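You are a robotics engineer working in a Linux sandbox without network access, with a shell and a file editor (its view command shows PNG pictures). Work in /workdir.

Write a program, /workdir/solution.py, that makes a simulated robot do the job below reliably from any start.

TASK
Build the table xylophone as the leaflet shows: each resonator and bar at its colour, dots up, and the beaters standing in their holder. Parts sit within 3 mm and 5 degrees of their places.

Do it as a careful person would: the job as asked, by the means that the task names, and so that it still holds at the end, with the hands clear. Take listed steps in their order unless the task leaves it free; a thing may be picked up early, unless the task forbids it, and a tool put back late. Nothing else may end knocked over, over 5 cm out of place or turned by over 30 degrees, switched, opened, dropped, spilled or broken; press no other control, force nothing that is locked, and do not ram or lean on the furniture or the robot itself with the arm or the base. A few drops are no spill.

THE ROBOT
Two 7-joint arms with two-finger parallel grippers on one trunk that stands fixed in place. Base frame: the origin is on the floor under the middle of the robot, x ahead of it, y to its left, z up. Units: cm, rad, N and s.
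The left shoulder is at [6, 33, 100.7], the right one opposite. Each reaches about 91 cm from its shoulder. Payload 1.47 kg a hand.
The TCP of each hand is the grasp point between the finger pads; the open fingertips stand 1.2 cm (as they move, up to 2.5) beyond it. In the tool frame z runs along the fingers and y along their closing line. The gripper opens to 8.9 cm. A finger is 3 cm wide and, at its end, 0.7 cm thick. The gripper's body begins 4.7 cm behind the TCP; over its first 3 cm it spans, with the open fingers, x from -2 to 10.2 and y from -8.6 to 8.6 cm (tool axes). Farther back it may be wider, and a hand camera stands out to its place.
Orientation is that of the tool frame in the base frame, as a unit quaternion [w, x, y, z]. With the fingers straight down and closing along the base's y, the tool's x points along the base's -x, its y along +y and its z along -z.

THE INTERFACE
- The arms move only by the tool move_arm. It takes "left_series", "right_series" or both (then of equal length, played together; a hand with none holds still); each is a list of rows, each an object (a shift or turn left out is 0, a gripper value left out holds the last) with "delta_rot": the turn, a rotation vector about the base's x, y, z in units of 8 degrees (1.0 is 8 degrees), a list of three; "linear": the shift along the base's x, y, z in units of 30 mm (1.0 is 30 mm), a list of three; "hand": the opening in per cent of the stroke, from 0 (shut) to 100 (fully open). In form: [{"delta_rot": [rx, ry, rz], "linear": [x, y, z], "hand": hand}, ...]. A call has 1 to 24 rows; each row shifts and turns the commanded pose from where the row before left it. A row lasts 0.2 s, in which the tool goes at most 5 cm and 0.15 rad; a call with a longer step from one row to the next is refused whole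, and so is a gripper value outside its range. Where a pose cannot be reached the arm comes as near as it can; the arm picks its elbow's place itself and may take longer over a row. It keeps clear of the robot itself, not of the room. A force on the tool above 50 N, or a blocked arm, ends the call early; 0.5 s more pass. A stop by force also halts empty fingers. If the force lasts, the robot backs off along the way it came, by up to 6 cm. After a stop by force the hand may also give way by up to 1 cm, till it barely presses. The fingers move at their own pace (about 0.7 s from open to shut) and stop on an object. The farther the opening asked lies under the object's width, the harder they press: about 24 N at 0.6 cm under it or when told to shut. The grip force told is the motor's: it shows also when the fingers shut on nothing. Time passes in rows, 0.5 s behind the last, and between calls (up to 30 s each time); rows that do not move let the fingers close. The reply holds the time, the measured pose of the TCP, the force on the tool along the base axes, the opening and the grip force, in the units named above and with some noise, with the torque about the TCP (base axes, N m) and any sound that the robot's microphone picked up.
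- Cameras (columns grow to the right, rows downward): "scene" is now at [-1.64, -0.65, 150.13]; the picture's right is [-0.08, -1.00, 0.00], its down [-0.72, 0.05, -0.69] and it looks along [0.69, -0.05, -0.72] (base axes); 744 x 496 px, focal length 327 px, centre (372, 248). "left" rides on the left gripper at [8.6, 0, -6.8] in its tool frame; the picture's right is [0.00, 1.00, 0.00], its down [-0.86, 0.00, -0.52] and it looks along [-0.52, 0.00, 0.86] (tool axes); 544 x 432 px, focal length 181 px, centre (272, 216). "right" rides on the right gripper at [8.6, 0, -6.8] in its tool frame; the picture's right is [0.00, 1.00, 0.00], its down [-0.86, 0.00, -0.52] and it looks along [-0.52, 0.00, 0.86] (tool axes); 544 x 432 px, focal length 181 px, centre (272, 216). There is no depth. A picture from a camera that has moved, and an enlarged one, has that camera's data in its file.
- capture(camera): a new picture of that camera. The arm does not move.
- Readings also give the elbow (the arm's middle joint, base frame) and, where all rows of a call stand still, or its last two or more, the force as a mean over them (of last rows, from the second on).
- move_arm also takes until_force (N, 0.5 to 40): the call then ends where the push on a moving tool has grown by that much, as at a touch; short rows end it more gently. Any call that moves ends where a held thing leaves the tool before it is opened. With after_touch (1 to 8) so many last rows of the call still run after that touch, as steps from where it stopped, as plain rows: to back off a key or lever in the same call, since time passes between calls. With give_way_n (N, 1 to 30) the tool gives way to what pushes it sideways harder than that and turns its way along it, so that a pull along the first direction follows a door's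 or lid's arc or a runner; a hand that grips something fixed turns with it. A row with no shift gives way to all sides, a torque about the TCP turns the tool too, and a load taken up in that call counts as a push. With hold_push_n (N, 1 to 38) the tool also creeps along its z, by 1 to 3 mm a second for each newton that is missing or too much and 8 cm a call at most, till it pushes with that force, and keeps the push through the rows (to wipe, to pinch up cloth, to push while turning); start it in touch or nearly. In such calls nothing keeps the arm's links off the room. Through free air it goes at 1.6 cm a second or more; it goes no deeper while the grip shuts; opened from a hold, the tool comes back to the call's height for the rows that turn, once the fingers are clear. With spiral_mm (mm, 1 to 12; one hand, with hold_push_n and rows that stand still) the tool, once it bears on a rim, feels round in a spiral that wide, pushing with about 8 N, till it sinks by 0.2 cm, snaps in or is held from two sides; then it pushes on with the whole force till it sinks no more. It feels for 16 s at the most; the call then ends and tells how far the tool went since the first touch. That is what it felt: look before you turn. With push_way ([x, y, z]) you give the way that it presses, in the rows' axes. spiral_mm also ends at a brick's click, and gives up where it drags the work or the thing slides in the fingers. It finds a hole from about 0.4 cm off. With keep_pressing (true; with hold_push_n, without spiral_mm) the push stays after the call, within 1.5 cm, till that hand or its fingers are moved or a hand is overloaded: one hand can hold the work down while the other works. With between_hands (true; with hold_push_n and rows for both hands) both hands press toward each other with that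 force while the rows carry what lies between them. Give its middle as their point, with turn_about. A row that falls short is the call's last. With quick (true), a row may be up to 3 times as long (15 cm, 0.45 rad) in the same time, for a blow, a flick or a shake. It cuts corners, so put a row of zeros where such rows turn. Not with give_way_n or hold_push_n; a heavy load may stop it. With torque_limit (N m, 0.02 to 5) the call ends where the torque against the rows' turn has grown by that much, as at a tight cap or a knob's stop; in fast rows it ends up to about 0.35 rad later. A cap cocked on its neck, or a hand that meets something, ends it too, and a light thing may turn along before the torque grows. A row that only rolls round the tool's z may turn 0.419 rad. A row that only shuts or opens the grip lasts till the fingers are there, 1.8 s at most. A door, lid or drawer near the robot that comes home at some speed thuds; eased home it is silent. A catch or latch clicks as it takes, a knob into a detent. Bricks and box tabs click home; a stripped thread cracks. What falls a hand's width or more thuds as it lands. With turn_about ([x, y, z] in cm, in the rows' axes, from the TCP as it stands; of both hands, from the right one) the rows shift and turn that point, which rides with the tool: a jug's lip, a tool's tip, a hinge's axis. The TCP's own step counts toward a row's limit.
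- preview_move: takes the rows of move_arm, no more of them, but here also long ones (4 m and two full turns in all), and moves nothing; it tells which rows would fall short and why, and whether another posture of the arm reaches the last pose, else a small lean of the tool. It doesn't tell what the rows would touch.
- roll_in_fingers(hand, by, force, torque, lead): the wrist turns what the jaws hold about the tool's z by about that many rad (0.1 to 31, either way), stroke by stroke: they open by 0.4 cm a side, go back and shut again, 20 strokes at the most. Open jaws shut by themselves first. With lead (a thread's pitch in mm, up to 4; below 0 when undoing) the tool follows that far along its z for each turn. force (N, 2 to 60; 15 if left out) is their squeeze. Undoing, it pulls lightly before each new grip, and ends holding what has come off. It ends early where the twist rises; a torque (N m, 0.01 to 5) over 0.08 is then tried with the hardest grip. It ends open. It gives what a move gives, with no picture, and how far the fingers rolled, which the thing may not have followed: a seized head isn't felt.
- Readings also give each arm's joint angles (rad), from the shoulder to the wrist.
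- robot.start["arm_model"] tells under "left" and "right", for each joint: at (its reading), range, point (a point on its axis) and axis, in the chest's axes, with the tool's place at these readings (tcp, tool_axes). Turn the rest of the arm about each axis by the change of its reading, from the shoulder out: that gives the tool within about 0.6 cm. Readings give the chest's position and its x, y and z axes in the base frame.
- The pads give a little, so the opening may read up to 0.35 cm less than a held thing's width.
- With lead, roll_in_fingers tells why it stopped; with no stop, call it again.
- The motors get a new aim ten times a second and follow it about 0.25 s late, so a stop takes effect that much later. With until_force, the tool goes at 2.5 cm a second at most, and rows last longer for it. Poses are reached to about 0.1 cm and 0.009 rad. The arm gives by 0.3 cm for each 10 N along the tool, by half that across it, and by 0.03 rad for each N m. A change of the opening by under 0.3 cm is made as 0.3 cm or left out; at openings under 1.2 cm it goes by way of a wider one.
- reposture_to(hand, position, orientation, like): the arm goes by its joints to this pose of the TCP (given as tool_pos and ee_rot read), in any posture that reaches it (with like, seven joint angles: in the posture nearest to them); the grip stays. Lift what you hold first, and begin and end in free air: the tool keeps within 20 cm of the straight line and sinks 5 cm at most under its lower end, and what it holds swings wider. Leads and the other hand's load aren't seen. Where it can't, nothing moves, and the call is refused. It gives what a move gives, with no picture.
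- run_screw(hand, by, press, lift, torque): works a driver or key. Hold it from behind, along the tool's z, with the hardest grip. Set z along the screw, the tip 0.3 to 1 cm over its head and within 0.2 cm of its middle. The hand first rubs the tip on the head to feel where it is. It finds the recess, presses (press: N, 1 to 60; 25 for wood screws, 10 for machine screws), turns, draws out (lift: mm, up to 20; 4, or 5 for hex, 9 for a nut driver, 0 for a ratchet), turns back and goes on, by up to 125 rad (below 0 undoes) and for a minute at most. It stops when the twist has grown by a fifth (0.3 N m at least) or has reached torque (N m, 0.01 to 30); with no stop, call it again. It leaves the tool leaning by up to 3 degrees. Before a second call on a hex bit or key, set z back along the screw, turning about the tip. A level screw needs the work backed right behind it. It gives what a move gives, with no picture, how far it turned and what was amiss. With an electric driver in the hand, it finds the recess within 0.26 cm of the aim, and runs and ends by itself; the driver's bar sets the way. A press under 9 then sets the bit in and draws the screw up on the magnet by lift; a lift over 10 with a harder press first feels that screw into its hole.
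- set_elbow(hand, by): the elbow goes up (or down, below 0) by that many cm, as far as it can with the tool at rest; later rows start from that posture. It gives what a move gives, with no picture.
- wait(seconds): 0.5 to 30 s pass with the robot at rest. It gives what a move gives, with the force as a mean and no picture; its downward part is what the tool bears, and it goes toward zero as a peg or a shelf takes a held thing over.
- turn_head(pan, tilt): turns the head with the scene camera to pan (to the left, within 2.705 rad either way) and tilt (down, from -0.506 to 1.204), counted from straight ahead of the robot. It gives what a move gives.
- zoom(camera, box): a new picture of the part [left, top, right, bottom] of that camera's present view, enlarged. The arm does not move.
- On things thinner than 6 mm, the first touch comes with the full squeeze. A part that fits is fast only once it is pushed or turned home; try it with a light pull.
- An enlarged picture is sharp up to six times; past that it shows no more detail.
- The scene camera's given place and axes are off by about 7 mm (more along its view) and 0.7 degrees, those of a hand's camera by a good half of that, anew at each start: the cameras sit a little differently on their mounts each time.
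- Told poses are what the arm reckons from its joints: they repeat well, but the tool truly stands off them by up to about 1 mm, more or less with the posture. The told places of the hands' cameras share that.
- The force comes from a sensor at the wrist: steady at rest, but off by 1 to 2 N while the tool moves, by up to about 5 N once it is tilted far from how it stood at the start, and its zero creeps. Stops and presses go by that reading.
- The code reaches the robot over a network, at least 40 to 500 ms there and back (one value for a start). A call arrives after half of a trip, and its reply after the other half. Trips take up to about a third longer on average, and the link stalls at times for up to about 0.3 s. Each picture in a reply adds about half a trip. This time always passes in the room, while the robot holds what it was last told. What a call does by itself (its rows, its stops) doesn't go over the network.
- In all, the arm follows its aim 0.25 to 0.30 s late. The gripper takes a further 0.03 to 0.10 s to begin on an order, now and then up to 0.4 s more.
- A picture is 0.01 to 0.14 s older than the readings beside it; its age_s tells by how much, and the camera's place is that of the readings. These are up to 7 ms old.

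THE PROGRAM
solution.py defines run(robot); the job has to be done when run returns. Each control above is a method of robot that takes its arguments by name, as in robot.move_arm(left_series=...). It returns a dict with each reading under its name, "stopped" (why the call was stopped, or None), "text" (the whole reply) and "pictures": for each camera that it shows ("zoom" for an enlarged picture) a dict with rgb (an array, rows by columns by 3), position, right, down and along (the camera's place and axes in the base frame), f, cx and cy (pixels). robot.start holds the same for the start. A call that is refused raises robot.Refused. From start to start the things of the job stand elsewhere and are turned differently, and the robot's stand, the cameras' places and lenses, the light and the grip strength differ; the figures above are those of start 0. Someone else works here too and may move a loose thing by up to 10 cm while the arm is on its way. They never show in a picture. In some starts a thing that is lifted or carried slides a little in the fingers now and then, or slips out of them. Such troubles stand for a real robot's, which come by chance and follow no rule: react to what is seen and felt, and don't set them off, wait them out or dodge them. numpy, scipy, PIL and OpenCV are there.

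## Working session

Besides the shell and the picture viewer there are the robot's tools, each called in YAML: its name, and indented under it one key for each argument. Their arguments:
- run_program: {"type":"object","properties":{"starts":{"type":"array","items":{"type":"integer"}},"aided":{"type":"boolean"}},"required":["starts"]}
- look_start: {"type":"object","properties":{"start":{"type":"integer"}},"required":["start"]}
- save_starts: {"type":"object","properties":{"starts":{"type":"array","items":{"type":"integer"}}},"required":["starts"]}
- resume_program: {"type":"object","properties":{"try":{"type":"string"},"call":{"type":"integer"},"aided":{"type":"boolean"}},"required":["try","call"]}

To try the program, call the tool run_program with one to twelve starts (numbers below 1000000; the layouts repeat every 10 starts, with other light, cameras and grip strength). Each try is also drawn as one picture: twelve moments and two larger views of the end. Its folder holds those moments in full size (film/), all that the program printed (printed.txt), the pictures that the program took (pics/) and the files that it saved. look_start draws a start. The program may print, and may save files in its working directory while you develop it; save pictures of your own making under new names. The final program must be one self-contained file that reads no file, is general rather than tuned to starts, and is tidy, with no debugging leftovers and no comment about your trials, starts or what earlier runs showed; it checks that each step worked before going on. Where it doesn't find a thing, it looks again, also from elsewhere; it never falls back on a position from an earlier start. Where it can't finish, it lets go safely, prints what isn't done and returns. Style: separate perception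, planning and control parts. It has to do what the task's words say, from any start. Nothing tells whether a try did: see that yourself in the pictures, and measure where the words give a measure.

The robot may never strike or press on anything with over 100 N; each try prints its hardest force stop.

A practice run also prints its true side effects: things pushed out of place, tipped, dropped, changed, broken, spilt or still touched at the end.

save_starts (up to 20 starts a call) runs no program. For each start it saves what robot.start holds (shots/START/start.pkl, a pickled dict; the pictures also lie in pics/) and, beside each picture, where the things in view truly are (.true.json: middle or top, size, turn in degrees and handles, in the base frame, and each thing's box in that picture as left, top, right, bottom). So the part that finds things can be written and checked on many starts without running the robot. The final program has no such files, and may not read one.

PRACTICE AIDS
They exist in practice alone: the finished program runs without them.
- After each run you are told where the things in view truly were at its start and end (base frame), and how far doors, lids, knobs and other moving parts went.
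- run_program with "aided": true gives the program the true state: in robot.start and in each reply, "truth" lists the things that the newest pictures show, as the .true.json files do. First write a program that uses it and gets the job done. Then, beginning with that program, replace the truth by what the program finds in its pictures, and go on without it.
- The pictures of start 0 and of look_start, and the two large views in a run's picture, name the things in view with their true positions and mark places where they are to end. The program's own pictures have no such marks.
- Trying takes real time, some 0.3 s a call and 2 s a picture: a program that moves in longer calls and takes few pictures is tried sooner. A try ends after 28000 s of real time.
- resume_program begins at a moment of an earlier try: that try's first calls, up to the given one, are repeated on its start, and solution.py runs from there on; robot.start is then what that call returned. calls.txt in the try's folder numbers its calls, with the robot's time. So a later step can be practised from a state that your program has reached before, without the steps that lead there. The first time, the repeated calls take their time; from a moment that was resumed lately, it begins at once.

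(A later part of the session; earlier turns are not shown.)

```bash
cd /workdir/dev; cat src/p3*
```

```text
# ======================================================================================
# Perception
# ======================================================================================

PAINT_TABLE = np.array(list(PAINTS.values()), np.float32)
GREY, DARK = PAINT_NAMES.index("grey"), PAINT_NAMES.index("dark")
# Edges of these paints often stand before the same paint, so they aren't missed.
FAINT = [PAINT_NAMES.index(paint) for paint in ("grey", "wood", "rosewood")]


def likeness(colours, paint):
    """From 0 to 1: how well balanced colours (rows, columns, 3) match a paint, or one per row."""
    hue, saturation, value = cv2.split(cv2.cvtColor(colours, cv2.COLOR_RGB2HSV))
    middle, spread, dullest, richest, darkest, brightest = PAINT_TABLE[np.atleast_1d(paint)].T[:, :, None]
    off_hue = np.abs((hue - middle + 180) % 360 - 180)
    return (np.clip(2.4 - 1.4 * off_hue / spread, 0, 1)
            * np.clip(1 + np.minimum(saturation - dullest, richest - saturation) / 0.12, 0, 1)
            * np.clip(1 + np.minimum(value - darkest, brightest - value) / 0.2, 0, 1))


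def unclipped(rgb):
    """Gives back the red that overexposure cuts off, without which orange would look yellow and pink pale."""
    red, green, blue = cv2.split(rgb.astype(np.float32))
    orange, pink = (green < 205) & (blue < 100), (green < 228) & (blue > green + 15)
    least = (red > 248) * green * (1.8 * orange + 1.45 * pink).astype(np.float32)
    return cv2.merge([np.maximum(red, least), green, blue])


class View:
    """One picture with its camera's pose, corrected by the error of the camera's mount."""

    def __init__(self, picture, mount, blockers=()):
        axes = np.c_[picture["right"], picture["down"], picture["along"]]
        self.told = shift(*picture["position"])
        self.told[:3, :3] = Rotation.from_matrix(axes).as_matrix()
        self.pose = self.told @ mount
        self.focal, self.centre = picture["f"], np.array([picture["cx"], picture["cy"]]) - 0.5
        self.image = cv2.GaussianBlur(unclipped(picture["rgb"]), (0, 0), 0.7)
        self.size = np.array(self.image.shape[1::-1])
        self.blockers, self.maps = list(blockers), {}
        self.covered = self._mask(self.blockers)

    @property
    def eye(self):
        return self.pose[:3, 3]

    def project(self, points):
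        """Pixels and depths of points."""
        local = (points - self.eye) @ self.pose[:3, :3]
        depth = np.maximum(local[..., 2], 1e-3)
        return self.focal * local[..., :2] / depth[..., None] + self.centre, depth

    def on_plane(self, pixels, height):
        rays = np.c_[(pixels - self.centre) / self.focal, np.ones(len(pixels))] @ self.pose[:3, :3].T
        rays = rays[rays[:, 2] < -0.05]
        return self.eye + rays * ((height - self.eye[2]) / rays[:, 2:])

    def _mask(self, solids):
        mask = np.zeros(self.image.shape[:2], np.uint8)
        for solid in solids:
            pixels, depth = self.project(skin(solid, 3.0))
            if (depth > 0.5).sum() > 2:
                cv2.fillConvexPoly(mask, cv2.convexHull(np.rint(pixels[depth > 0.5]).astype(np.int32)), 1)
        return mask > 0

    def cells(self, points):
        """Index of the pixel of each point, and whether that pixel shows the room."""
        pixels = np.rint(np.clip(self.project(points)[0], -1, 1e4)).astype(int)
        inside = ((pixels >= 0) & (pixels < self.size)).all(axis=-1)
        index = np.where(inside, pixels[..., 1] * self.size[0] + pixels[..., 0], 0)
        return index, inside & ~self.covered.ravel()[index]

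    def balance(self, table_height, tint):
        """Makes the bare table white, and gives its colour; of a known tint only the brightness may change."""
        index, shown = self.cells(lattice(np.arange(52, 90), np.arange(-56, 57), table_height))
        colours = self.image.reshape(-1, 3)[index[shown]]
        if tint is None:
            grey = colours[colours.min(axis=1) > np.maximum(0.68 * colours.max(axis=1), 35)]
            colour = np.median(grey if len(grey) else self.image.reshape(-1, 3), axis=0)
        else:
            ratios = colours / tint
            gains = ratios[(np.ptp(ratios, axis=1) < 0.1 * ratios[:, 1]) & (ratios[:, 1] > 0.45), 1]
            colour = tint * (np.median(gains) if len(gains) > 150 else 1)
        self.image /= colour.astype(np.float32)
        return colour

    def paint_map(self, paint):
        if paint not in self.maps:
            self.maps[paint] = likeness(self.image, PAINT_NAMES.index(paint))
        return self.maps[paint]


def agreement(view, thing, poses):
    """For each pose: from 0 to 1, how well the view shows the thing's patches there."""
    axes, origins = poses[:, :3, :3].transpose(0, 2, 1), poses[:, None, :3, 3]
    logs, weights = 0.0, 0.0
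    for patch in thing.patches:
        points = patch.points @ axes + origins
        index, shown = view.cells(points)
        facing = np.ones_like(shown)
        if patch.normals is not None:
            normals = np.broadcast_to(patch.normals, patch.points.shape) @ axes
            facing = (normals * unit(view.eye - points)).sum(axis=2) > 0.25
        match = view.paint_map(patch.paint).ravel()[index]
        match = np.where(shown, match if patch.present else 1 - match, 0.55)
        weight = np.minimum(facing.sum(axis=1) / 2, 1)
        share = (match * facing).sum(axis=1) / np.maximum(facing.sum(axis=1), 1)
        logs += weight * np.log(np.maximum(share + 0.03, patch.doubt))
        weights += weight
    return np.exp(logs / np.maximum(weights, 1e-6)) * (weights > 0)


def guesses(view, thing, rest, height, region, count=3):
    """The best few distinct poses in which the thing rests at a height with its key on its paint."""
    key, paint = thing.keys[0 if rest[2, 2] > 0.5 else -1]
    pixels = np.argwhere((view.paint_map(paint) > 0.6) & ~view.covered)[:, ::-1]
    level = height + moved(rest, key)[2]
    cells, hits = np.unique(np.rint(view.on_plane(pixels, level)[:, :2] / 0.4), axis=0, return_counts=True)
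    spots = np.c_[0.4 * cells, np.full(len(cells), level)][np.argsort(-hits)]
    spots = spots[region(spots)][:600]
    radius = max(norm(moved(rest, patch.points - key)[:, :2], axis=1).max() for patch in thing.patches)
    turns = np.array([turn(Z, yaw) for yaw in np.linspace(0, 360, int(12 * radius), endpoint=False)])
    turned = turns @ shift(*-moved(rest, key)) @ rest
    turned[:, 2, 3] = height + rest[2, 3]
    scored = []
    for first in range(0, len(spots), 100):
        poses = np.repeat(turned[None], len(spots[first:first + 100]), axis=0)
        poses[:, :, :2, 3] += spots[first:first + 100, None, :2]
        scores = agreement(view, thing, poses.reshape(-1, 4, 4)).reshape(len(poses), -1)
        scored += [(row.max(), options[row.argmax()]) for row, options in zip(scores, poses)]
    found = []
    for score, pose in sorted(scored, key=lambda guess: -guess[0]):
        if score > 0.5 and len(found) < count and all(gap_between(pose, other)[0] > 1.2 for _, other in found):
            found.append((score, pose))
    return found


# sought: how many edges ought to be found anywhere; plain: how many against the bare table.
Marks = namedtuple("Marks", "view points pixels normals sought plain")


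def find_marks(view, outline, pose, blockers, reach):
    """Looks up to reach cm to each side of an outline for the edges of its paints."""
    world = moved_edges(pose, outline)
    pixels, depth = view.project(world["point"])
    along, inward = (100 * (view.project(world["point"] + 0.01 * world[field])[0] - pixels)
                     for field in ("along", "inward"))
    normals = unit(along[:, ::-1] * (1, -1))
    breadth = (normals * inward).sum(axis=1)
    normals *= -np.sign(breadth[:, None])
    keep = (depth > 2) & (np.abs(breadth) > 1.6) & ((pixels > 4) & (pixels < view.size - 5)).all(axis=1)
    if blockers:
        keep[keep] = ~Solids(blockers).hide(view.eye, world["point"][keep])
    outline, pixels, depth, normals = outline[keep], pixels[keep], depth[keep], normals[keep]
    if not keep.any():
        return Marks(view, outline["point"], pixels, normals, 0, 0)
    span = np.clip(reach * view.focal / depth, 1.5, 45)[:, None]
    offsets = np.arange(-2 * int(span.max()) - 8, 2 * int(span.max()) + 9) / 2
    across = (pixels[:, None] + offsets[:, None] * normals[:, None]).astype(np.float32)
    colours = cv2.remap(view.image, across, None, cv2.INTER_LINEAR, borderMode=cv2.BORDER_REPLICATE)
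    match, light = likeness(colours, outline["paint"]), colours.max(axis=2) + 0.03
    drop = match[:, :-8] - match[:, 8:]
    drop = np.where(outline["paint"][:, None] == DARK, 1.4 * (0.9 - light[:, :-8] / light[:, 8:]), drop)
    slope = norm(colours[:, 5:-3] - colours[:, 3:-5], axis=2)
    offsets = offsets[4:-4]
    peak = (slope >= np.roll(slope, 1, axis=1)) & (slope >= np.roll(slope, -1, axis=1)) & (np.abs(offsets) <= span)
    merit = peak * np.sqrt(slope) * (drop > 0.3) * drop * (1 - 0.4 * (offsets / span) ** 2)
    rows, best = np.arange(len(merit)), merit[:, 1:-1].argmax(axis=1) + 1
    before, top, after = (slope[rows, best + i] for i in (-1, 0, 1))
    offset = offsets[best] + 0.25 * (before - after) / np.minimum(before - 2 * top + after, -1e-6)
    good = merit[rows, best] > 0.05
    return Marks(view, outline["point"][good], (pixels + offset[:, None] * normals)[good], normals[good],
                 (good | ~np.isin(outline["paint"], FAINT)).sum(), (good | (outline["paint"] != GREY)).sum())


def misfit(marks, pose):
    """How far each mark lies off the outline (cm), its noise, and its change with a nudge."""
    view, points = marks.view, moved(pose, marks.points)
    pixels, depth = view.project(points)
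    errors = ((marks.pixels - pixels) * marks.normals).sum(axis=1) * depth / view.focal
    slant = ((pixels - view.centre) * marks.normals).sum(axis=1) / view.focal
    gradient = np.c_[marks.normals, -slant] @ view.pose[:3, :3].T
    change = np.c_[gradient, np.radians(np.cross(points - pose[:3, 3], gradient))]
    return errors, np.hypot(0.025, 0.4 * depth / view.focal), change


class Fit(namedtuple("Fit", "pose support cover count marks")):
    @property
    def weight(self):
        """How much speaks for this fit, against others of the same thing."""
        return self.support * self.count


def fit_outline(views, outline_for, pose, doubt, solids_for, reach, axes=np.eye(3)):
    """Fits a pose to the edges in the views.

    doubt is the spread of the given pose: shifts along and turns about the given axes.
    support tells which share of the outline that should be in sight was found in its place.
    """
    prior = np.kron(np.eye(2), axes.T) / np.asarray(doubt, float)[:, None]
    guess = pose
    for scope in np.geomspace(reach, 0.1, 3 + int(reach > 0.4) + int(reach > 0.9)):
        marks = [find_marks(view, outline_for(moved(inv(pose), view.eye)), pose,
                            solids_for(pose, view), scope) for view in views]
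        for _ in range(4):
            errors, noise, change = map(np.concatenate, zip(*[misfit(m, pose) for m in marks]))
            weights = 1 / (2 * noise * np.hypot(1, errors / np.hypot(noise, scope / 4)))
            system = np.r_[change * weights[:, None], prior]
            wanted = np.r_[errors * weights, prior @ step_between(pose, guess)]
            pose = nudged(pose, np.linalg.lstsq(system, wanted, rcond=None)[0])
    count = int((np.abs(errors) < 2 * noise).sum())
    sought, plain = sum(m.sought for m in marks), sum(m.plain for m in marks)
    return Fit(pose, count / max(sought, 1), count / max(plain, 1), count, marks)


def calibrate(sightings, frame_pose, frame_doubt):
    """One camera's mount error and the frame's pose, from marks on the frame and the fingers.

    Each sighting is marks with the pose of what they lie on, or with None for the frame.
    """
    doubt = np.r_[[0.5] * 6, frame_doubt]

    def errors(values):
        found = [values / doubt]
        for marks, pose in sightings:
            marks.view.pose = marks.view.told @ nudged(np.eye(4), values[:6])
            error, noise, _ = misfit(marks, nudged(frame_pose, values[6:]) if pose is None else pose)
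            found.append(np.arctan(error / noise / 3))
        return np.concatenate(found)

    values = least_squares(errors, np.zeros(12), x_scale=doubt).x
    return nudged(np.eye(4), values[:6]), nudged(frame_pose, values[6:])


# Doubts: of a part on the table or leaning, and of the frame, also as an uncalibrated camera sees it.
RESTING = (1.0, 1.0, 0.06, 0.15, 0.15, 5.0)
LEANING = (1.0, 1.0, 0.7, 8.0, 8.0, 8.0)
STANDING = (0.5, 0.5, 0.15, 0.25, 0.25, 1.5)
UNCALIBRATED = (2.0, 2.0, 2.0, 0.6, 0.6, 3.0)


def track(world, thing, views, pose, doubt, reach, axes=np.eye(3)):
    """Fits a thing, with all that sits on it, while the other known things may hide it."""
    members = {thing: np.eye(4), **{part: part.local for part in world.parts if part.holder is thing}}
    others = world.solids(members, -0.04)
    own = [solid for member, local in members.items() for solid in posed(local, member.solids, -0.04)]

    def outline_for(eye):
        return np.concatenate([moved_edges(local, member.outline(moved(inv(local), eye)))
                               for member, local in members.items()])

    def solids_for(at, view):
        return others + posed(at, own) + view.blockers

    return fit_outline(views, outline_for, pose, doubt, solids_for, reach, axes)


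def frame_marks(world, view, pose):
    return track(world, world.frame, [view], pose, [1.0] * 6, 0.35).marks[0]


def finger_marks(view, tool, width):
    outline = finger_outline(width)
    return fit_outline([view], lambda eye: outline, tool, [0.5] * 6, lambda pose, view: [], 1.0).marks[0]


def overlaps(world, thing, pose):
    """Whether the thing would be inside one of the loose parts."""
    others = [solid for part in world.loose() if part is not thing for solid in posed(part.pose, part.solids)]
    points = np.concatenate([skin(solid, 1.0) for solid in posed(pose, thing.solids)])
    return bool(others) and Solids(others).distance(points, 1.0).min() < -0.5


def borne(world, part, pose):
    """Whether the part would rest on the table or on something else, rather than float."""
    points = np.concatenate([skin(solid, 1.0) for solid in posed(pose, part.solids)])
    height = points[:, 2].min() - world.table_height
    return height > -0.8 and min(height, Solids(world.solids([part])).distance(points, 1.0).min()) < 0.8


def quality(view, thing, fit):
    return agreement(view, thing, fit.pose[None])[0] * fit.support * (fit.count > 15 and fit.cover > thing.least_cover)


def around(pose, radius):
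    return lambda spots: norm(spots[:, :2] - pose[:2, 3], axis=1) < radius


def within_reach(spots):
    return (spots[:, 0] > 45) & (spots[:, 0] < 100) & (np.abs(spots[:, 1]) < 66)


def vacant(world, thing, view, region):
    """Narrows a region to the spots that neither another known thing nor the leaflet fills or hides."""
    twins = [part for part in world.parts if part.kind == thing.kind and part is not thing and part.local is not None]
    others = world.solids([thing], 0.4) + [solid for part in twins for solid in posed(part.pose, part.solids, 1.0)]
    if thing is not world.frame:
        others += posed(raised(world.frame.pose, -Frame.HEIGHT), world.frame.leaflet_space)
    return lambda spots: region(spots) & ~Solids(others).hide(view.eye, spots) if others else region(spots)


def best_pose(thing, sightings):
    """The pose of the best of some fits, each given with its view; or None if none is good."""
    rated = [(quality(view, thing, fit), fit) for view, fit in sightings]
    rated = [(merit * np.sqrt(fit.count), fit.pose) for merit, fit in rated if merit > 0.42]
    return thing.named_pose(max(rated, key=lambda option: option[0])[1]) if rated else None


def resting_fits(world, thing, views, heights, region, doubt=RESTING):
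    """Fits of the thing lying at one of the heights, each with its view; the usual way of lying first."""
    found = []
    for rest in thing.rests:
        for view in views:
            free = vacant(world, thing, view, region)
            options = [guess for height in heights for guess in guesses(view, thing, rest, height, free)]
            poses = [pose for _, pose in sorted(options, key=lambda guess: -guess[0])[:3]]
            if rest is not thing.rests[0]:
                poses += [turned_about(pose, moved(pose, thing.middle)) for pose in poses]
            fits = [track(world, thing, [view], pose, doubt, 0.7) for pose in poses]
            found += [(view, fit) for fit in fits if not overlaps(world, thing, fit.pose)]
        if any(quality(view, thing, fit) > 0.8 for view, fit in found):
            break
    return found


def search(world, thing, views, heights, doubt=RESTING):
    """The pose in which the views show the thing lying anywhere at one of the heights; or None."""
    return best_pose(thing, resting_fits(world, thing, views, heights, within_reach, doubt))


def confirm(world, part, views):
    """The pose of a loose part if the views show it about where it was, else None."""
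    pose = best_pose(part, [(view, track(world, part, [view], part.pose, RESTING, 0.5)) for view in views])
    return pose if pose is None or gap_between(part.pose, pose)[0] > 0.8 else part.pose


def best_in_all(world, part, views, poses):
    """The pose, fitted from one of these, that suits all the views best; or None. Leaning must fit clearly better."""
    rated = []
    for pose, (doubt, reach, weight) in product(poses, ((RESTING, 0.7, 1.0), (LEANING, 1.2, 0.8))):
        fit = track(world, part, views, pose, doubt, reach)
        merit = fit.support * np.mean([agreement(view, part, fit.pose[None])[0] for view in views])
        if merit > 0.4 and fit.count > 30 and fit.cover > 0.8 * part.least_cover and borne(world, part, fit.pose):
            rated.append((weight * merit * fit.count, fit.pose))
    return part.named_pose(max(rated, key=lambda option: option[0])[1]) if rated else None


def search_closely(world, part, views):
    """The pose of a part from close views of where it was seen; or None."""
    fits = resting_fits(world, part, views, [world.table_height], around(part.pose, 14))
    fits.sort(key=lambda sighting: -sighting[1].weight)
    return best_in_all(world, part, views, [part.pose] + [fit.pose for _, fit in fits[:6]])


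def search_leaning(world, part, views, more_views=()):
    """The pose of a part that lies on or against something: guessed in some views, fitted in all; or None."""
    tilts = [turn(axis, angle) for axis in (X, Y) for angle in (0, 15, 35, 60, 90, 120, 150, 175)][1:]
    heights, all_views, best = world.table_height + np.arange(0.5, 18, 1.2), [*views, *more_views], []
    for tilt in tilts:
        poses = [pose for view, height in product(views, heights)
                 for _, pose in guesses(view, part, tilt, height, vacant(world, part, view, within_reach), 1)
                 if borne(world, part, pose)]
        if poses:
            scores = sum(agreement(view, part, np.array(poses)) for view in all_views)
            best += [poses[index] for index in np.argsort(-scores)[:2]]
    return best_in_all(world, part, all_views, best)


def frame_guesses(world, view, last):
    """Poses to try for a frame that isn't at its last pose: beside it, or where its dots or bars are."""
    frame, height = world.frame, world.table_height
    poses = [shift(*offset) @ last for offset in lattice((0, -2.5, 2.5), (0, -2.5, 2.5), 0)]
    poses += [pose for _, pose in guesses(view, frame, frame.rests[0], height, around(last, 18))]
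    for bar in [bar for bar in world.bars if bar in world.seated][-3:]:
        for _, pose in guesses(view, bar, bar.rests[0], height + frame.HEIGHT + Rail.FELT, around(bar.pose, 14), 1):
            poses += [pose @ turn(Z, yaw) @ inv(bar.local) for yaw in (0, 180)]
    return poses


def follow_frame(world, view, doubt=STANDING):
    """The frame's pose as this view shows it, also if it has been moved; or None."""
    frame = world.frame
    last = levelled(frame.pose)
    last[2, 3] = world.table_height + frame.HEIGHT
    best = track(world, frame, [view], last, doubt, 0.5)
    if best.support < 0.55 or doubt is UNCALIBRATED:
        wide = np.maximum(doubt, (2, 2, 0, 0, 0, 4))
        fits = [track(world, frame, [view], pose, wide, 1.5) for pose in frame_guesses(world, view, last)]
        best = max([best] + fits, key=lambda fit: fit.weight)
    return best.pose if best.support > 0.4 and best.count > 60 else None


def follow_loose(world, part, view):
    """The pose of a loose part as this view shows it; or None. It counts as moved if it fits clearly better so."""
    fit = track(world, part, [view], part.pose, RESTING, 0.6)
    merit = quality(view, part, fit)
    if merit > 0.55:
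        return fit.pose
    elsewhere = resting_fits(world, part, [view], [world.table_height], around(part.pose, 14))
    if merit > 0.28 and all(quality(view, part, other) < merit + 0.22 for _, other in elsewhere):
        return fit.pose
    return best_pose(part, elsewhere)


def in_plain_view(world, part, view):
    """Whether the view would show most of the part, and from near enough."""
    points = moved(part.pose, part.outline(moved(inv(part.pose), view.eye))["point"])
    shown = view.cells(points)[1] & ~Solids(world.solids([part])).hide(view.eye, points)
    return shown.mean() > 0.6 and norm(points.mean(axis=0) - view.eye) < 32


def follow_held(world, part, views, gripped):
    """The pose of a part in the fingers, in which it may have slid from the gripped pose; or None."""
    axes, doubt = gripped[:3, :3], np.array(part.held_doubt)
    fit = track(world, part, views, gripped, doubt, 0.4, axes)
    if fit.marks[0].sought < 20:
        return gripped

    def best_from(poses):
        fits = [track(world, part, views, pose, doubt * (2, 1, 2, 1, 3, 1), 0.6, axes) for pose in poses]
        return max(fits, key=lambda other: other.weight)

    if isinstance(part, Bar):
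        # The long sides of a bar still fit when it has swung about the pads.
        pads = part.holder.pose @ shift(-1, 0, 1)
        best = best_from([pads @ turn(Y, tilt) @ inv(pads) @ gripped for tilt in (-12, -6, 6, 12)])
        fit = best if best.weight > 1.25 * fit.weight else fit
    if fit.support < 0.6:
        best = best_from([gripped @ shift(x, 0, z) @ turn(Y, tilt * doubt[4])
                          for x, z, tilt in product((-0.6, 0, 0.6), (0, -0.6), (-4, 0, 4))])
        fit = best if best.support > fit.support + 0.15 else fit
    return fit.pose if fit.support > 0.4 and fit.count > 11 else None


def follow_hole(world, beater, view):
    """The frame's pose, level and at its own height, shifted so that the beater's hole is where the view shows it."""
    frame, hole = world.frame, world.frame.HOLDER_HOLE * (world.side_for(beater), 1, 1)
    spot, = view.on_plane(view.project(moved(frame.pose, hole[None]))[0], world.table_height + frame.HEIGHT + hole[2])
    stick = posed(beater.pose, beater.solids, 0.1)
    fit = fit_outline([view], lambda eye: ring_edges(eye, np.zeros(3), 0.5, "dark", 40), shift(*spot),
                      (0.5, 0.5, 1e-3, 1e-3, 1e-3, 1e-3), lambda pose, view: stick, 0.5)
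    found = fit.pose if fit.support > 0.4 and fit.count > 10 else shift(*spot)
    return found @ turn(Z, heading(frame.pose[:3, 0])) @ shift(*-hole)


def by_touch(part, pose, eye, height):
    """A held part's pose, moved along the line of sight so that its end is at a height that it touched."""
    end, = moved(pose, part.mating_points())
    ray, error = unit(end - eye), height - end[2]
    return shift(*ray * error / ray[2]) @ pose if abs(error) < 0.8 else pose


def shows_key(view, thing, pose):
    point, paint = thing.keys[0]
    (index,), (shown,) = view.cells(moved(pose, point[None]))
    return shown and view.paint_map(paint).ravel()[index] > 0.5


def seated_pose(world, part, view):
    """The part's pose if the view shows it in its seat, else None. A beater must show its ball, not just wood."""
    seats = [world.seat(part) @ play for play in part.plays]
    fits = [track(world, part, [view], seat, part.seated_doubt, 0.4) for seat in seats]
    fit, seat = max(zip(fits, seats), key=lambda option: option[0].weight)
    distance, angle = gap_between(part.like(fit.pose, seat), seat)
    seen = fit.support > 0.42 and fit.count > 15 and (not isinstance(part, Beater) or shows_key(view, part, fit.pose))
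    return fit.pose if seen and distance < part.seated_gap and angle < 3.5 else None
```

```bash
cd /workdir/dev; cat src/p6*
```

```text
# ======================================================================================
# The job
# ======================================================================================

TABLE_POINTS = [(68, y, USUAL_TABLE_HEIGHT + 2) for y in (0, 38, -38)]
HEAD_POSES = ((0.0, 0.8), (0.35, 0.65), (-0.35, 0.9))
MOST_MISSES, MOST_SETBACKS = 12, 11


class Stuck(Exception):
    """The job can't be finished."""


class Builder:
    def __init__(self, robot):
        self.link, self.world = Link(robot), World()
        self.arms = {hand: Arm(self.link, hand) for hand in HANDS}
        self.cameras = Cameras(self.link, self.arms, self.world)
        chest = np.array(robot.start["chest position"])
        self.chains = {hand: Chain(robot.start["arm_model"][hand], chest) for hand in HANDS}
        self.area = self.gripped = None

    # ---- Getting about

    def withdraw(self, arm):
        pose, height = arm.pose, self.world.table_height
        if not arm.parked and height and gap_between(pose, ready_above(pose, height))[0] > 3:
            if not arm.follow(way_out(self.world, pose, arm.width)):
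                arm.follow([ready_above(arm.pose, height)], CAREFUL)

    def park(self, *hands):
        for arm in map(self.arms.get, hands):
            if not arm.parked:
                self.withdraw(arm)
                arm.park()

    def set_out(self, hand, pose, joints):
        """Clears the other hand away and takes this one to a ready pose, in the given posture."""
        self.park(*[other for other in HANDS if other != hand])
        self.withdraw(self.arms[hand])
        self.arms[hand].reposture(pose, joints)
        return self.arms[hand]

    def visit(self, hand, poses):
        """Views of the open hand's camera from each of the poses."""
        waypoints = [ready_above(poses[0], self.world.table_height)] + poses
        joints = self.chains[hand].posture_for(waypoints, self.world.obstacles())
        if joints is None:
            raise Setback(f"the {hand} arm can't get to its viewpoints")
        arm = self.set_out(hand, waypoints[0], joints)
        for pose in poses:
            arm.go([pose], opening=STROKE)
            yield self.cameras.look(hand)

    # ---- Finding things

    def sight_frame(self, view, doubt=STANDING):
        pose = follow_frame(self.world, view, doubt)
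        if pose is None:
            raise Setback("the frame isn't where it was")
        self.world.frame.put(pose)

    def find_frame(self):
        """Looks for the bare frame, which also gives the table's height."""
        world = self.world
        for pan, tilt in HEAD_POSES:
            views = self.cameras.scene(TABLE_POINTS[:1], pan, tilt)
            pose = search(world, world.frame, views, USUAL_TABLE_HEIGHT + np.arange(-9, 10, 1.5), UNCALIBRATED)
            if pose is not None:
                return world.stand_frame(pose)
        raise Setback("the frame isn't to be seen")

    def calibrate_hand(self, hand):
        """Finds how the hand's camera sits on its mount, and where the frame is as it sees it."""
        world, frame, arm, sightings = self.world, self.world.frame, self.arms[hand], []
        for view in self.visit(hand, viewpoints(frame.pose, arm.side)):
            self.sight_frame(view, UNCALIBRATED)
            sightings.append((frame_marks(world, view, frame.pose), None))
            sightings.append((finger_marks(view, arm.pose, arm.width), arm.pose))
        self.cameras.mounts[hand], pose = calibrate(sightings, levelled(frame.pose), (2, 2, 2, 0.03, 0.03, 2))
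        world.stand_frame(pose)

    def calibrate_scene(self):
        world, known = self.world, self.world.frame.pose
        view, = self.cameras.scene([known[:3, 3]])
        self.sight_frame(view, UNCALIBRATED)
        marks = frame_marks(world, view, world.frame.pose)
        self.cameras.mounts["scene"], _ = calibrate([(marks, None)], known, [1e-3] * 6)
        world.stand_frame(known)

    def get_bearings(self):
        """Finds the frame and calibrates all cameras on it."""
        self.park(*HANDS)
        self.find_frame()
        for hand in HANDS:
            self.calibrate_hand(hand)
        self.park(*HANDS)
        self.calibrate_scene()

    def look_for_lost(self, views):
        world = self.world
        for part in world.lost():
            part.put(search(world, part, views, [world.table_height]))

    def check_seat(self, part, view):
        """Notes a part that the view shows in its seat, else counts it as lost; tells whether it is seated."""
        world = self.world
        self.sight_frame(view)
        if (pose := seated_pose(world, part, view)) is not None:
            world.note_seated(part, pose)
        else:
            part.forget()
        return part in world.seated

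    def visit_seat(self, part):
        hand, pose = seat_viewpoint(self.world, part)
        view, = self.visit(hand, [pose])
        self.check_seat(part, view)
        return view

    def survey(self, due=()):
        """Checks where the loose parts are and looks for the lost ones; those that are due may be in their seats."""
        world = self.world
        self.park(*HANDS)
        views = self.cameras.scene(TABLE_POINTS)
        with suppress(Setback):
            self.sight_frame(views[0])
        for part in world.loose():
            part.put(confirm(world, part, views))
        strays = world.lost()
        self.look_for_lost(views)
        for pan, tilt in HEAD_POSES[1:]:
            if world.lost():
                self.look_for_lost(self.cameras.scene(TABLE_POINTS, pan, tilt))
        self.examine_finds(strays, thorough=bool(due), doubted=due)
        strays = world.lost()
        self.search_by_hand(due, views)
        self.examine_finds(strays, thorough=True)

    def search_by_hand(self, due, scene_views):
        """Looks for due parts that are lost: in their seats, behind things, and leaning on things."""
        world = self.world
        views = [self.visit_seat(part) for part in due if part in world.lost()]
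        for arm in self.arms.values():
            if any(part in due for part in world.lost()):
                for view in self.visit(arm.hand, search_poses(world.table_height, arm.side)):
                    self.look_for_lost([view])
                    views.append(view)
        for part in due:
            if part in world.lost():
                part.put(search_leaning(world, part, scene_views, views))

    def examine_finds(self, strays, thorough, doubted=()):
        """Examines the strays that have turned up; unless thorough, only those that don't lie the usual way.

        A doubted part that can't be examined counts as lost again.
        """
        for part in self.world.loose():
            if part in strays and (thorough or abs(part.pose[2, 2] - part.rests[0][2, 2]) > 0.1):
                try:
                    self.examine(part)
                except Setback:
                    if part in doubted:
                        part.forget()

    def examine(self, part):
        """Looks from two sides at a part that has strayed, since one view can't tell how it lies."""
        world, middle = self.world, moved(part.pose, part.middle)
        hand, poses = stray_viewpoints(world, middle)
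        views = [self.cameras.close_up(hand, view, middle, 2.5) for view in self.visit(hand, poses)]
        pose = search_closely(world, part, views)
        part.put(search_leaning(world, part, views) if pose is None else pose)

    def inspect(self):
        """Looks over the bars and beaters, and from close by at any that isn't plainly in its seat."""
        world = self.world
        self.park(*HANDS)
        view, = self.cameras.scene([world.frame.pose[:3, 3]])
        self.sight_frame(view)
        for part in [part for part in world.bars + world.beaters if seated_pose(world, part, view) is None]:
            del world.seated[part]
            part.forget()
            self.visit_seat(part)

    def watch(self, arm, part, neighbours):
        """Looks anew at a part that the hand is heading for; tells whether things are much as they were."""
        world, view = self.world, self.cameras.look(arm.hand)
        others = [other for other in world.loose() if other is not part and in_plain_view(world, other, view)]
        for thing in [part] + others * neighbours:
            pose = follow_loose(world, thing, view)
            if pose is not None:
                distance, angle = gap_between(thing.like(pose, thing.pose), thing.pose)
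                thing.put(pose if distance < 1.0 and angle < 10 else None)
            elif thing is part:
                part.forget()
            if thing in world.lost():
                return False
        return True

    # ---- Moving a part

    def home_in(self, arm, plan, tolerances):
        """Comes to just above the part, with a new look for each tolerance; gives the tool's pose at the part."""
        self.set_out(plan.hand, plan.approach[0], plan.joints)
        arm.go(plan.approach[1:], opening=plan.opening)
        for count, tolerance in enumerate(tolerances):
            if not self.watch(arm, plan.part, neighbours=not count):
                raise Setback("things aren't where they were")
            target = plan.part.like(plan.part.pose, plan.carry[0] @ inv(plan.grasp.pose)) @ plan.grasp.pose
            arm.align(above(target, 2.5), np.zeros((1, 3)), tolerance)
        return target

    def drag(self, arm, plan):
        """Draws a part to its spot with the shut fingers pressed on its top."""
        part, offset = plan.part, (plan.carry[-1] - plan.carry[0])[:3, 3]
        self.home_in(arm, plan, [0.3])
        if arm.lower(3.3, 3.0) < 0.15:
            raise Setback(f"the fingers didn't meet the {part.name}")
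        arm.wipe(offset, 6.0)
        part.put(shift(*offset) @ part.pose)
        arm.go([above(arm.aim, 7.5)], CAREFUL)
        if not self.watch(arm, part, neighbours=True):
            raise Setback(f"the {part.name} didn't slide as planned")

    def take(self, arm, plan):
        part, grasp = plan.part, plan.grasp
        target = self.home_in(arm, plan, [0.3, min((plan.opening - grasp.width) / 5, 0.15)])
        if isinstance(part, Beater):
            arm.lower(arm.pose[2, 3] - target[2, 3] - 0.4)
            arm.lower(0.9, 3.0, (0.1, 1.0))
            arm.go([above(arm.aim, 0.15)], CAREFUL)
        else:
            arm.lower(arm.pose[2, 3] - target[2, 3], pace=(0.4, 1.0))
        if arm.pose[2, 3] > target[2, 3] + 0.45:
            raise Setback(f"the fingers met something beside the {part.name}")
        arm.grip(grasp.width - 1.0)
        if not -0.45 < arm.width - grasp.width < 0.3:
            arm.grip(plan.opening)
            raise Setback(f"the fingers didn't get the {part.name}")
        held = inv(arm.pose) @ target @ inv(grasp.pose)
        centred = np.r_[0, (inv(grasp.pose) - held)[1, 3], 0, 0, 0, 0]
        self.gripped = nudged(held, centred)
        part.put(arm.pose @ self.gripped, arm)

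    def holds(self, arm, plan):
        return arm.width > plan.grasp.width - 0.5

    def sight_held(self, arm, plan, *views):
        pose = follow_held(self.world, plan.part, views, arm.pose @ self.gripped) if self.holds(arm, plan) else None
        if pose is None:
            raise Setback(f"the {plan.part.name} isn't in the fingers as it was")
        plan.part.put(pose, arm)
        distance, angle = gap_between(plan.part.local, self.gripped)
        if distance > 0.2 or angle > 2:
            self.gripped = plan.part.local

    def tool_for(self, part, goal):
        """The tool's pose that brings the held part to the goal."""
        return part.like(goal, part.pose) @ inv(part.local)

    def aim(self, arm, plan):
        """Looks at the held part and the frame from close by; gives the tool's pose that seats the part."""
        world, part = self.world, plan.part
        for _ in range(4):
            view = self.cameras.look(arm.hand)
            self.sight_held(arm, plan, view)
            self.sight_frame(view)
            seated = self.tool_for(part, world.seat(part))
            hover = raised(seated, part.entry + 0.45)
            station = lookout(world, part, hover, moved(inv(arm.pose), view.eye))
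            if gap_between(arm.pose, station)[0] < (0.8 if station is hover else 1.6):
                break
            arm.go([station], CAREFUL)
        return self.aim_closely(arm, plan, view) if isinstance(part, Beater) else seated

    def aim_closely(self, arm, plan, view):
        """The same for a beater, from a close-up, with a lead: a stick that grazes the rim swings towards the hand."""
        world, beater = self.world, plan.part
        tip, = moved(beater.pose, beater.mating_points())
        close_up = self.cameras.close_up(arm.hand, view, tip)
        self.sight_held(arm, plan, view, close_up)
        world.frame.put(follow_hole(world, beater, close_up))
        lead = 0.08 * unit((tip - view.eye) * (1, 1, 0))
        return shift(*lead) @ self.tool_for(beater, world.seat(beater))

    def insert(self, arm, plan):
        """Lowers the held part into its seat, as far as the hand has room to let go; gives the opening."""
        world, part, misses = self.world, plan.part, []
        while len(misses) < MOST_MISSES:
            seated = self.aim(arm, plan)
            hover, points = raised(seated, part.entry + 0.45), moved(part.local, part.mating_points())
            arm.align(shift(*next_offset(misses)) @ hover, points, 0.07)
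            misses.append((moved(arm.pose, points) - moved(hover, points)).mean(axis=0))
            release = release_for(world.obstacles([part]), seated, plan.grasp, part.drop)
            height, opening, _ = release or (part.drop, plan.grasp.openings[-1], 0)
            left = arm.lower(arm.pose[2, 3] - seated[2, 3] - height)
            expected, view = part.pose, self.cameras.look(arm.hand)
            self.sight_held(arm, plan, view)
            seat = part.like(world.seat(part), part.pose)
            errors = moved(part.pose, part.mating_points()) - moved(seat, part.mating_points())
            if max(left + height, errors[:, 2].max()) < max(height + 0.3, part.entry - part.hold):
                return opening
            if isinstance(part, Beater):
                rim = moved(seat, part.mating_points())[0, 2] + part.entry
                self.gripped = inv(arm.pose) @ by_touch(part, expected, view.eye, rim)
            rise = max(hover[2, 3] - arm.pose[2, 3] + 0.3, part.entry + 0.45 - errors[:, 2].min())
            arm.go([raised(arm.aim, rise)], CAREFUL)
        raise Setback(f"the {part.name} doesn't go in")

    def fit(self, arm, plan):
        world, part = self.world, plan.part
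        arm.grip(self.insert(arm, plan))
        part.put(part.like(world.seat(part), part.pose))
        for rise in (5.0, 3.0):
            arm.go([raised(arm.aim, rise)], CAREFUL)
            if self.check_seat(part, self.cameras.look(arm.hand)):
                return
        raise Setback(f"the {part.name} isn't in its seat")

    def lay(self, arm, plan, spot):
        """Sets the held part down on a spot of the table that the hand is above, and lets go."""
        part = plan.part
        with suppress(Setback):
            self.sight_held(arm, plan, self.cameras.look(arm.hand))
        arm.follow([above(self.tool_for(part, spot), 0.8)], CAREFUL)
        arm.lower(1.4, 3.0, (0.12, 1.0))
        part.put(part.like(spot, part.pose))
        arm.grip(plan.opening)
        arm.go([above(arm.aim, 4.0)], CAREFUL)
        self.watch(arm, part, neighbours=False)

    def put_back(self, arm, plan):
        """Takes a part that is still held back the way it came; failing that, sets it down on the spot."""
        *way, last = plan.carry[1:-1]
        rise = above(arm.aim, max(last[2, 3] - arm.pose[2, 3], 0))
        if self.holds(arm, plan) and arm.follow([rise, *way[::-1], above(plan.carry[0], 2.0)], CAREFUL):
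            return self.lay(arm, plan, plan.carry[0] @ inv(plan.grasp.pose))
        if self.holds(arm, plan):
            arm.lower(arm.pose[2, 3] - self.world.table_height, 3.0)
            arm.grip(plan.opening)
        plan.part.forget()

    def carry_out(self, plan):
        arm, part = self.arms[plan.hand], plan.part
        if plan.dragged:
            return self.drag(arm, plan)
        try:
            self.take(arm, plan)
            arm.go([above(arm.aim, 2.0)], CAREFUL)
            arm.go(plan.carry[1:-1] + [above(plan.carry[-1], 1.2 + (part.entry if plan.spot is None else 0))])
            if plan.spot is None:
                self.fit(arm, plan)
            else:
                self.lay(arm, plan, plan.spot)
        finally:
            if part.holder is arm:
                self.put_back(arm, plan)

    # ---- The steps of the leaflet

    def complete(self, step):
        """Seats all parts of a step, and looks over the table anew after each setback."""
        world, failed, unsure = self.world, [], False
        for _ in range(2 * len(step) + 2 * MOST_SETBACKS):
            plan = None
            try:
                if unsure or any(part in step for part in world.lost()):
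                    self.survey(step)
                if all(part in world.seated for part in step):
                    return
                known = [part for part in world.loose() if part in step]
                plan = known and plan_next(world, self.chains, known, self.area, failed)
                if not plan and unsure:
                    break
                unsure = not plan
                if plan:
                    self.carry_out(plan)
                    failed = [other for other in failed if other.part is not plan.part]
            except Setback as setback:
                print(f"Trying again: {setback}.")
                failed, unsure = failed + [plan] * bool(plan), True
        left_over = [part.name for part in step if part not in world.seated]
        raise Stuck("no way was found for the " + " and the ".join(left_over))

    def clear_overhang(self):
        """Moves the beaters that would be hard to get at once the bars are on."""
        world = self.world
        for beater in world.beaters:
            for _ in range(3):
                try:
                    if beater in world.loose() and (plan := plan_ahead(world, self.chains, beater, self.area)):
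                        self.carry_out(plan)
                    break
                except Setback as setback:
                    print(f"Trying again: {setback}.")
                    self.survey()

    def get_ready(self):
        for _ in range(3):
            try:
                self.get_bearings()
                self.survey()
                things = [self.world.frame] + self.world.loose()
                corners = [moved(thing.pose, skin(thing.solids[0], 9))[:, :2] for thing in things]
                self.area = cv2.convexHull(np.concatenate(corners).astype(np.float32))
                return
            except Setback as setback:
                print(f"Trying again: {setback}.")
        raise Stuck("the robot can't get its bearings")

    def build(self):
        world = self.world
        self.get_ready()
        for step in (world.resonators[:4], world.resonators[4:], world.rails):
            self.complete(step)
        self.clear_overhang()
        for _ in range(3):
            for step in (world.bars[:4], world.bars[4:], world.beaters):
                self.complete(step)
            self.inspect()
            if len(world.seated) == len(world.parts):
                return


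def run(robot):
    builder = Builder(robot)
    try:
        builder.build()
    except (Stuck, Setback) as reason:
        print(f"Stopped: {reason}.")
    with suppress(Setback):
        builder.park(*HANDS)
    missing = [part.name for part in builder.world.parts if part not in builder.world.seated]
    print("Not in place: " + ", ".join(missing) if missing else "The xylophone is built.")
```

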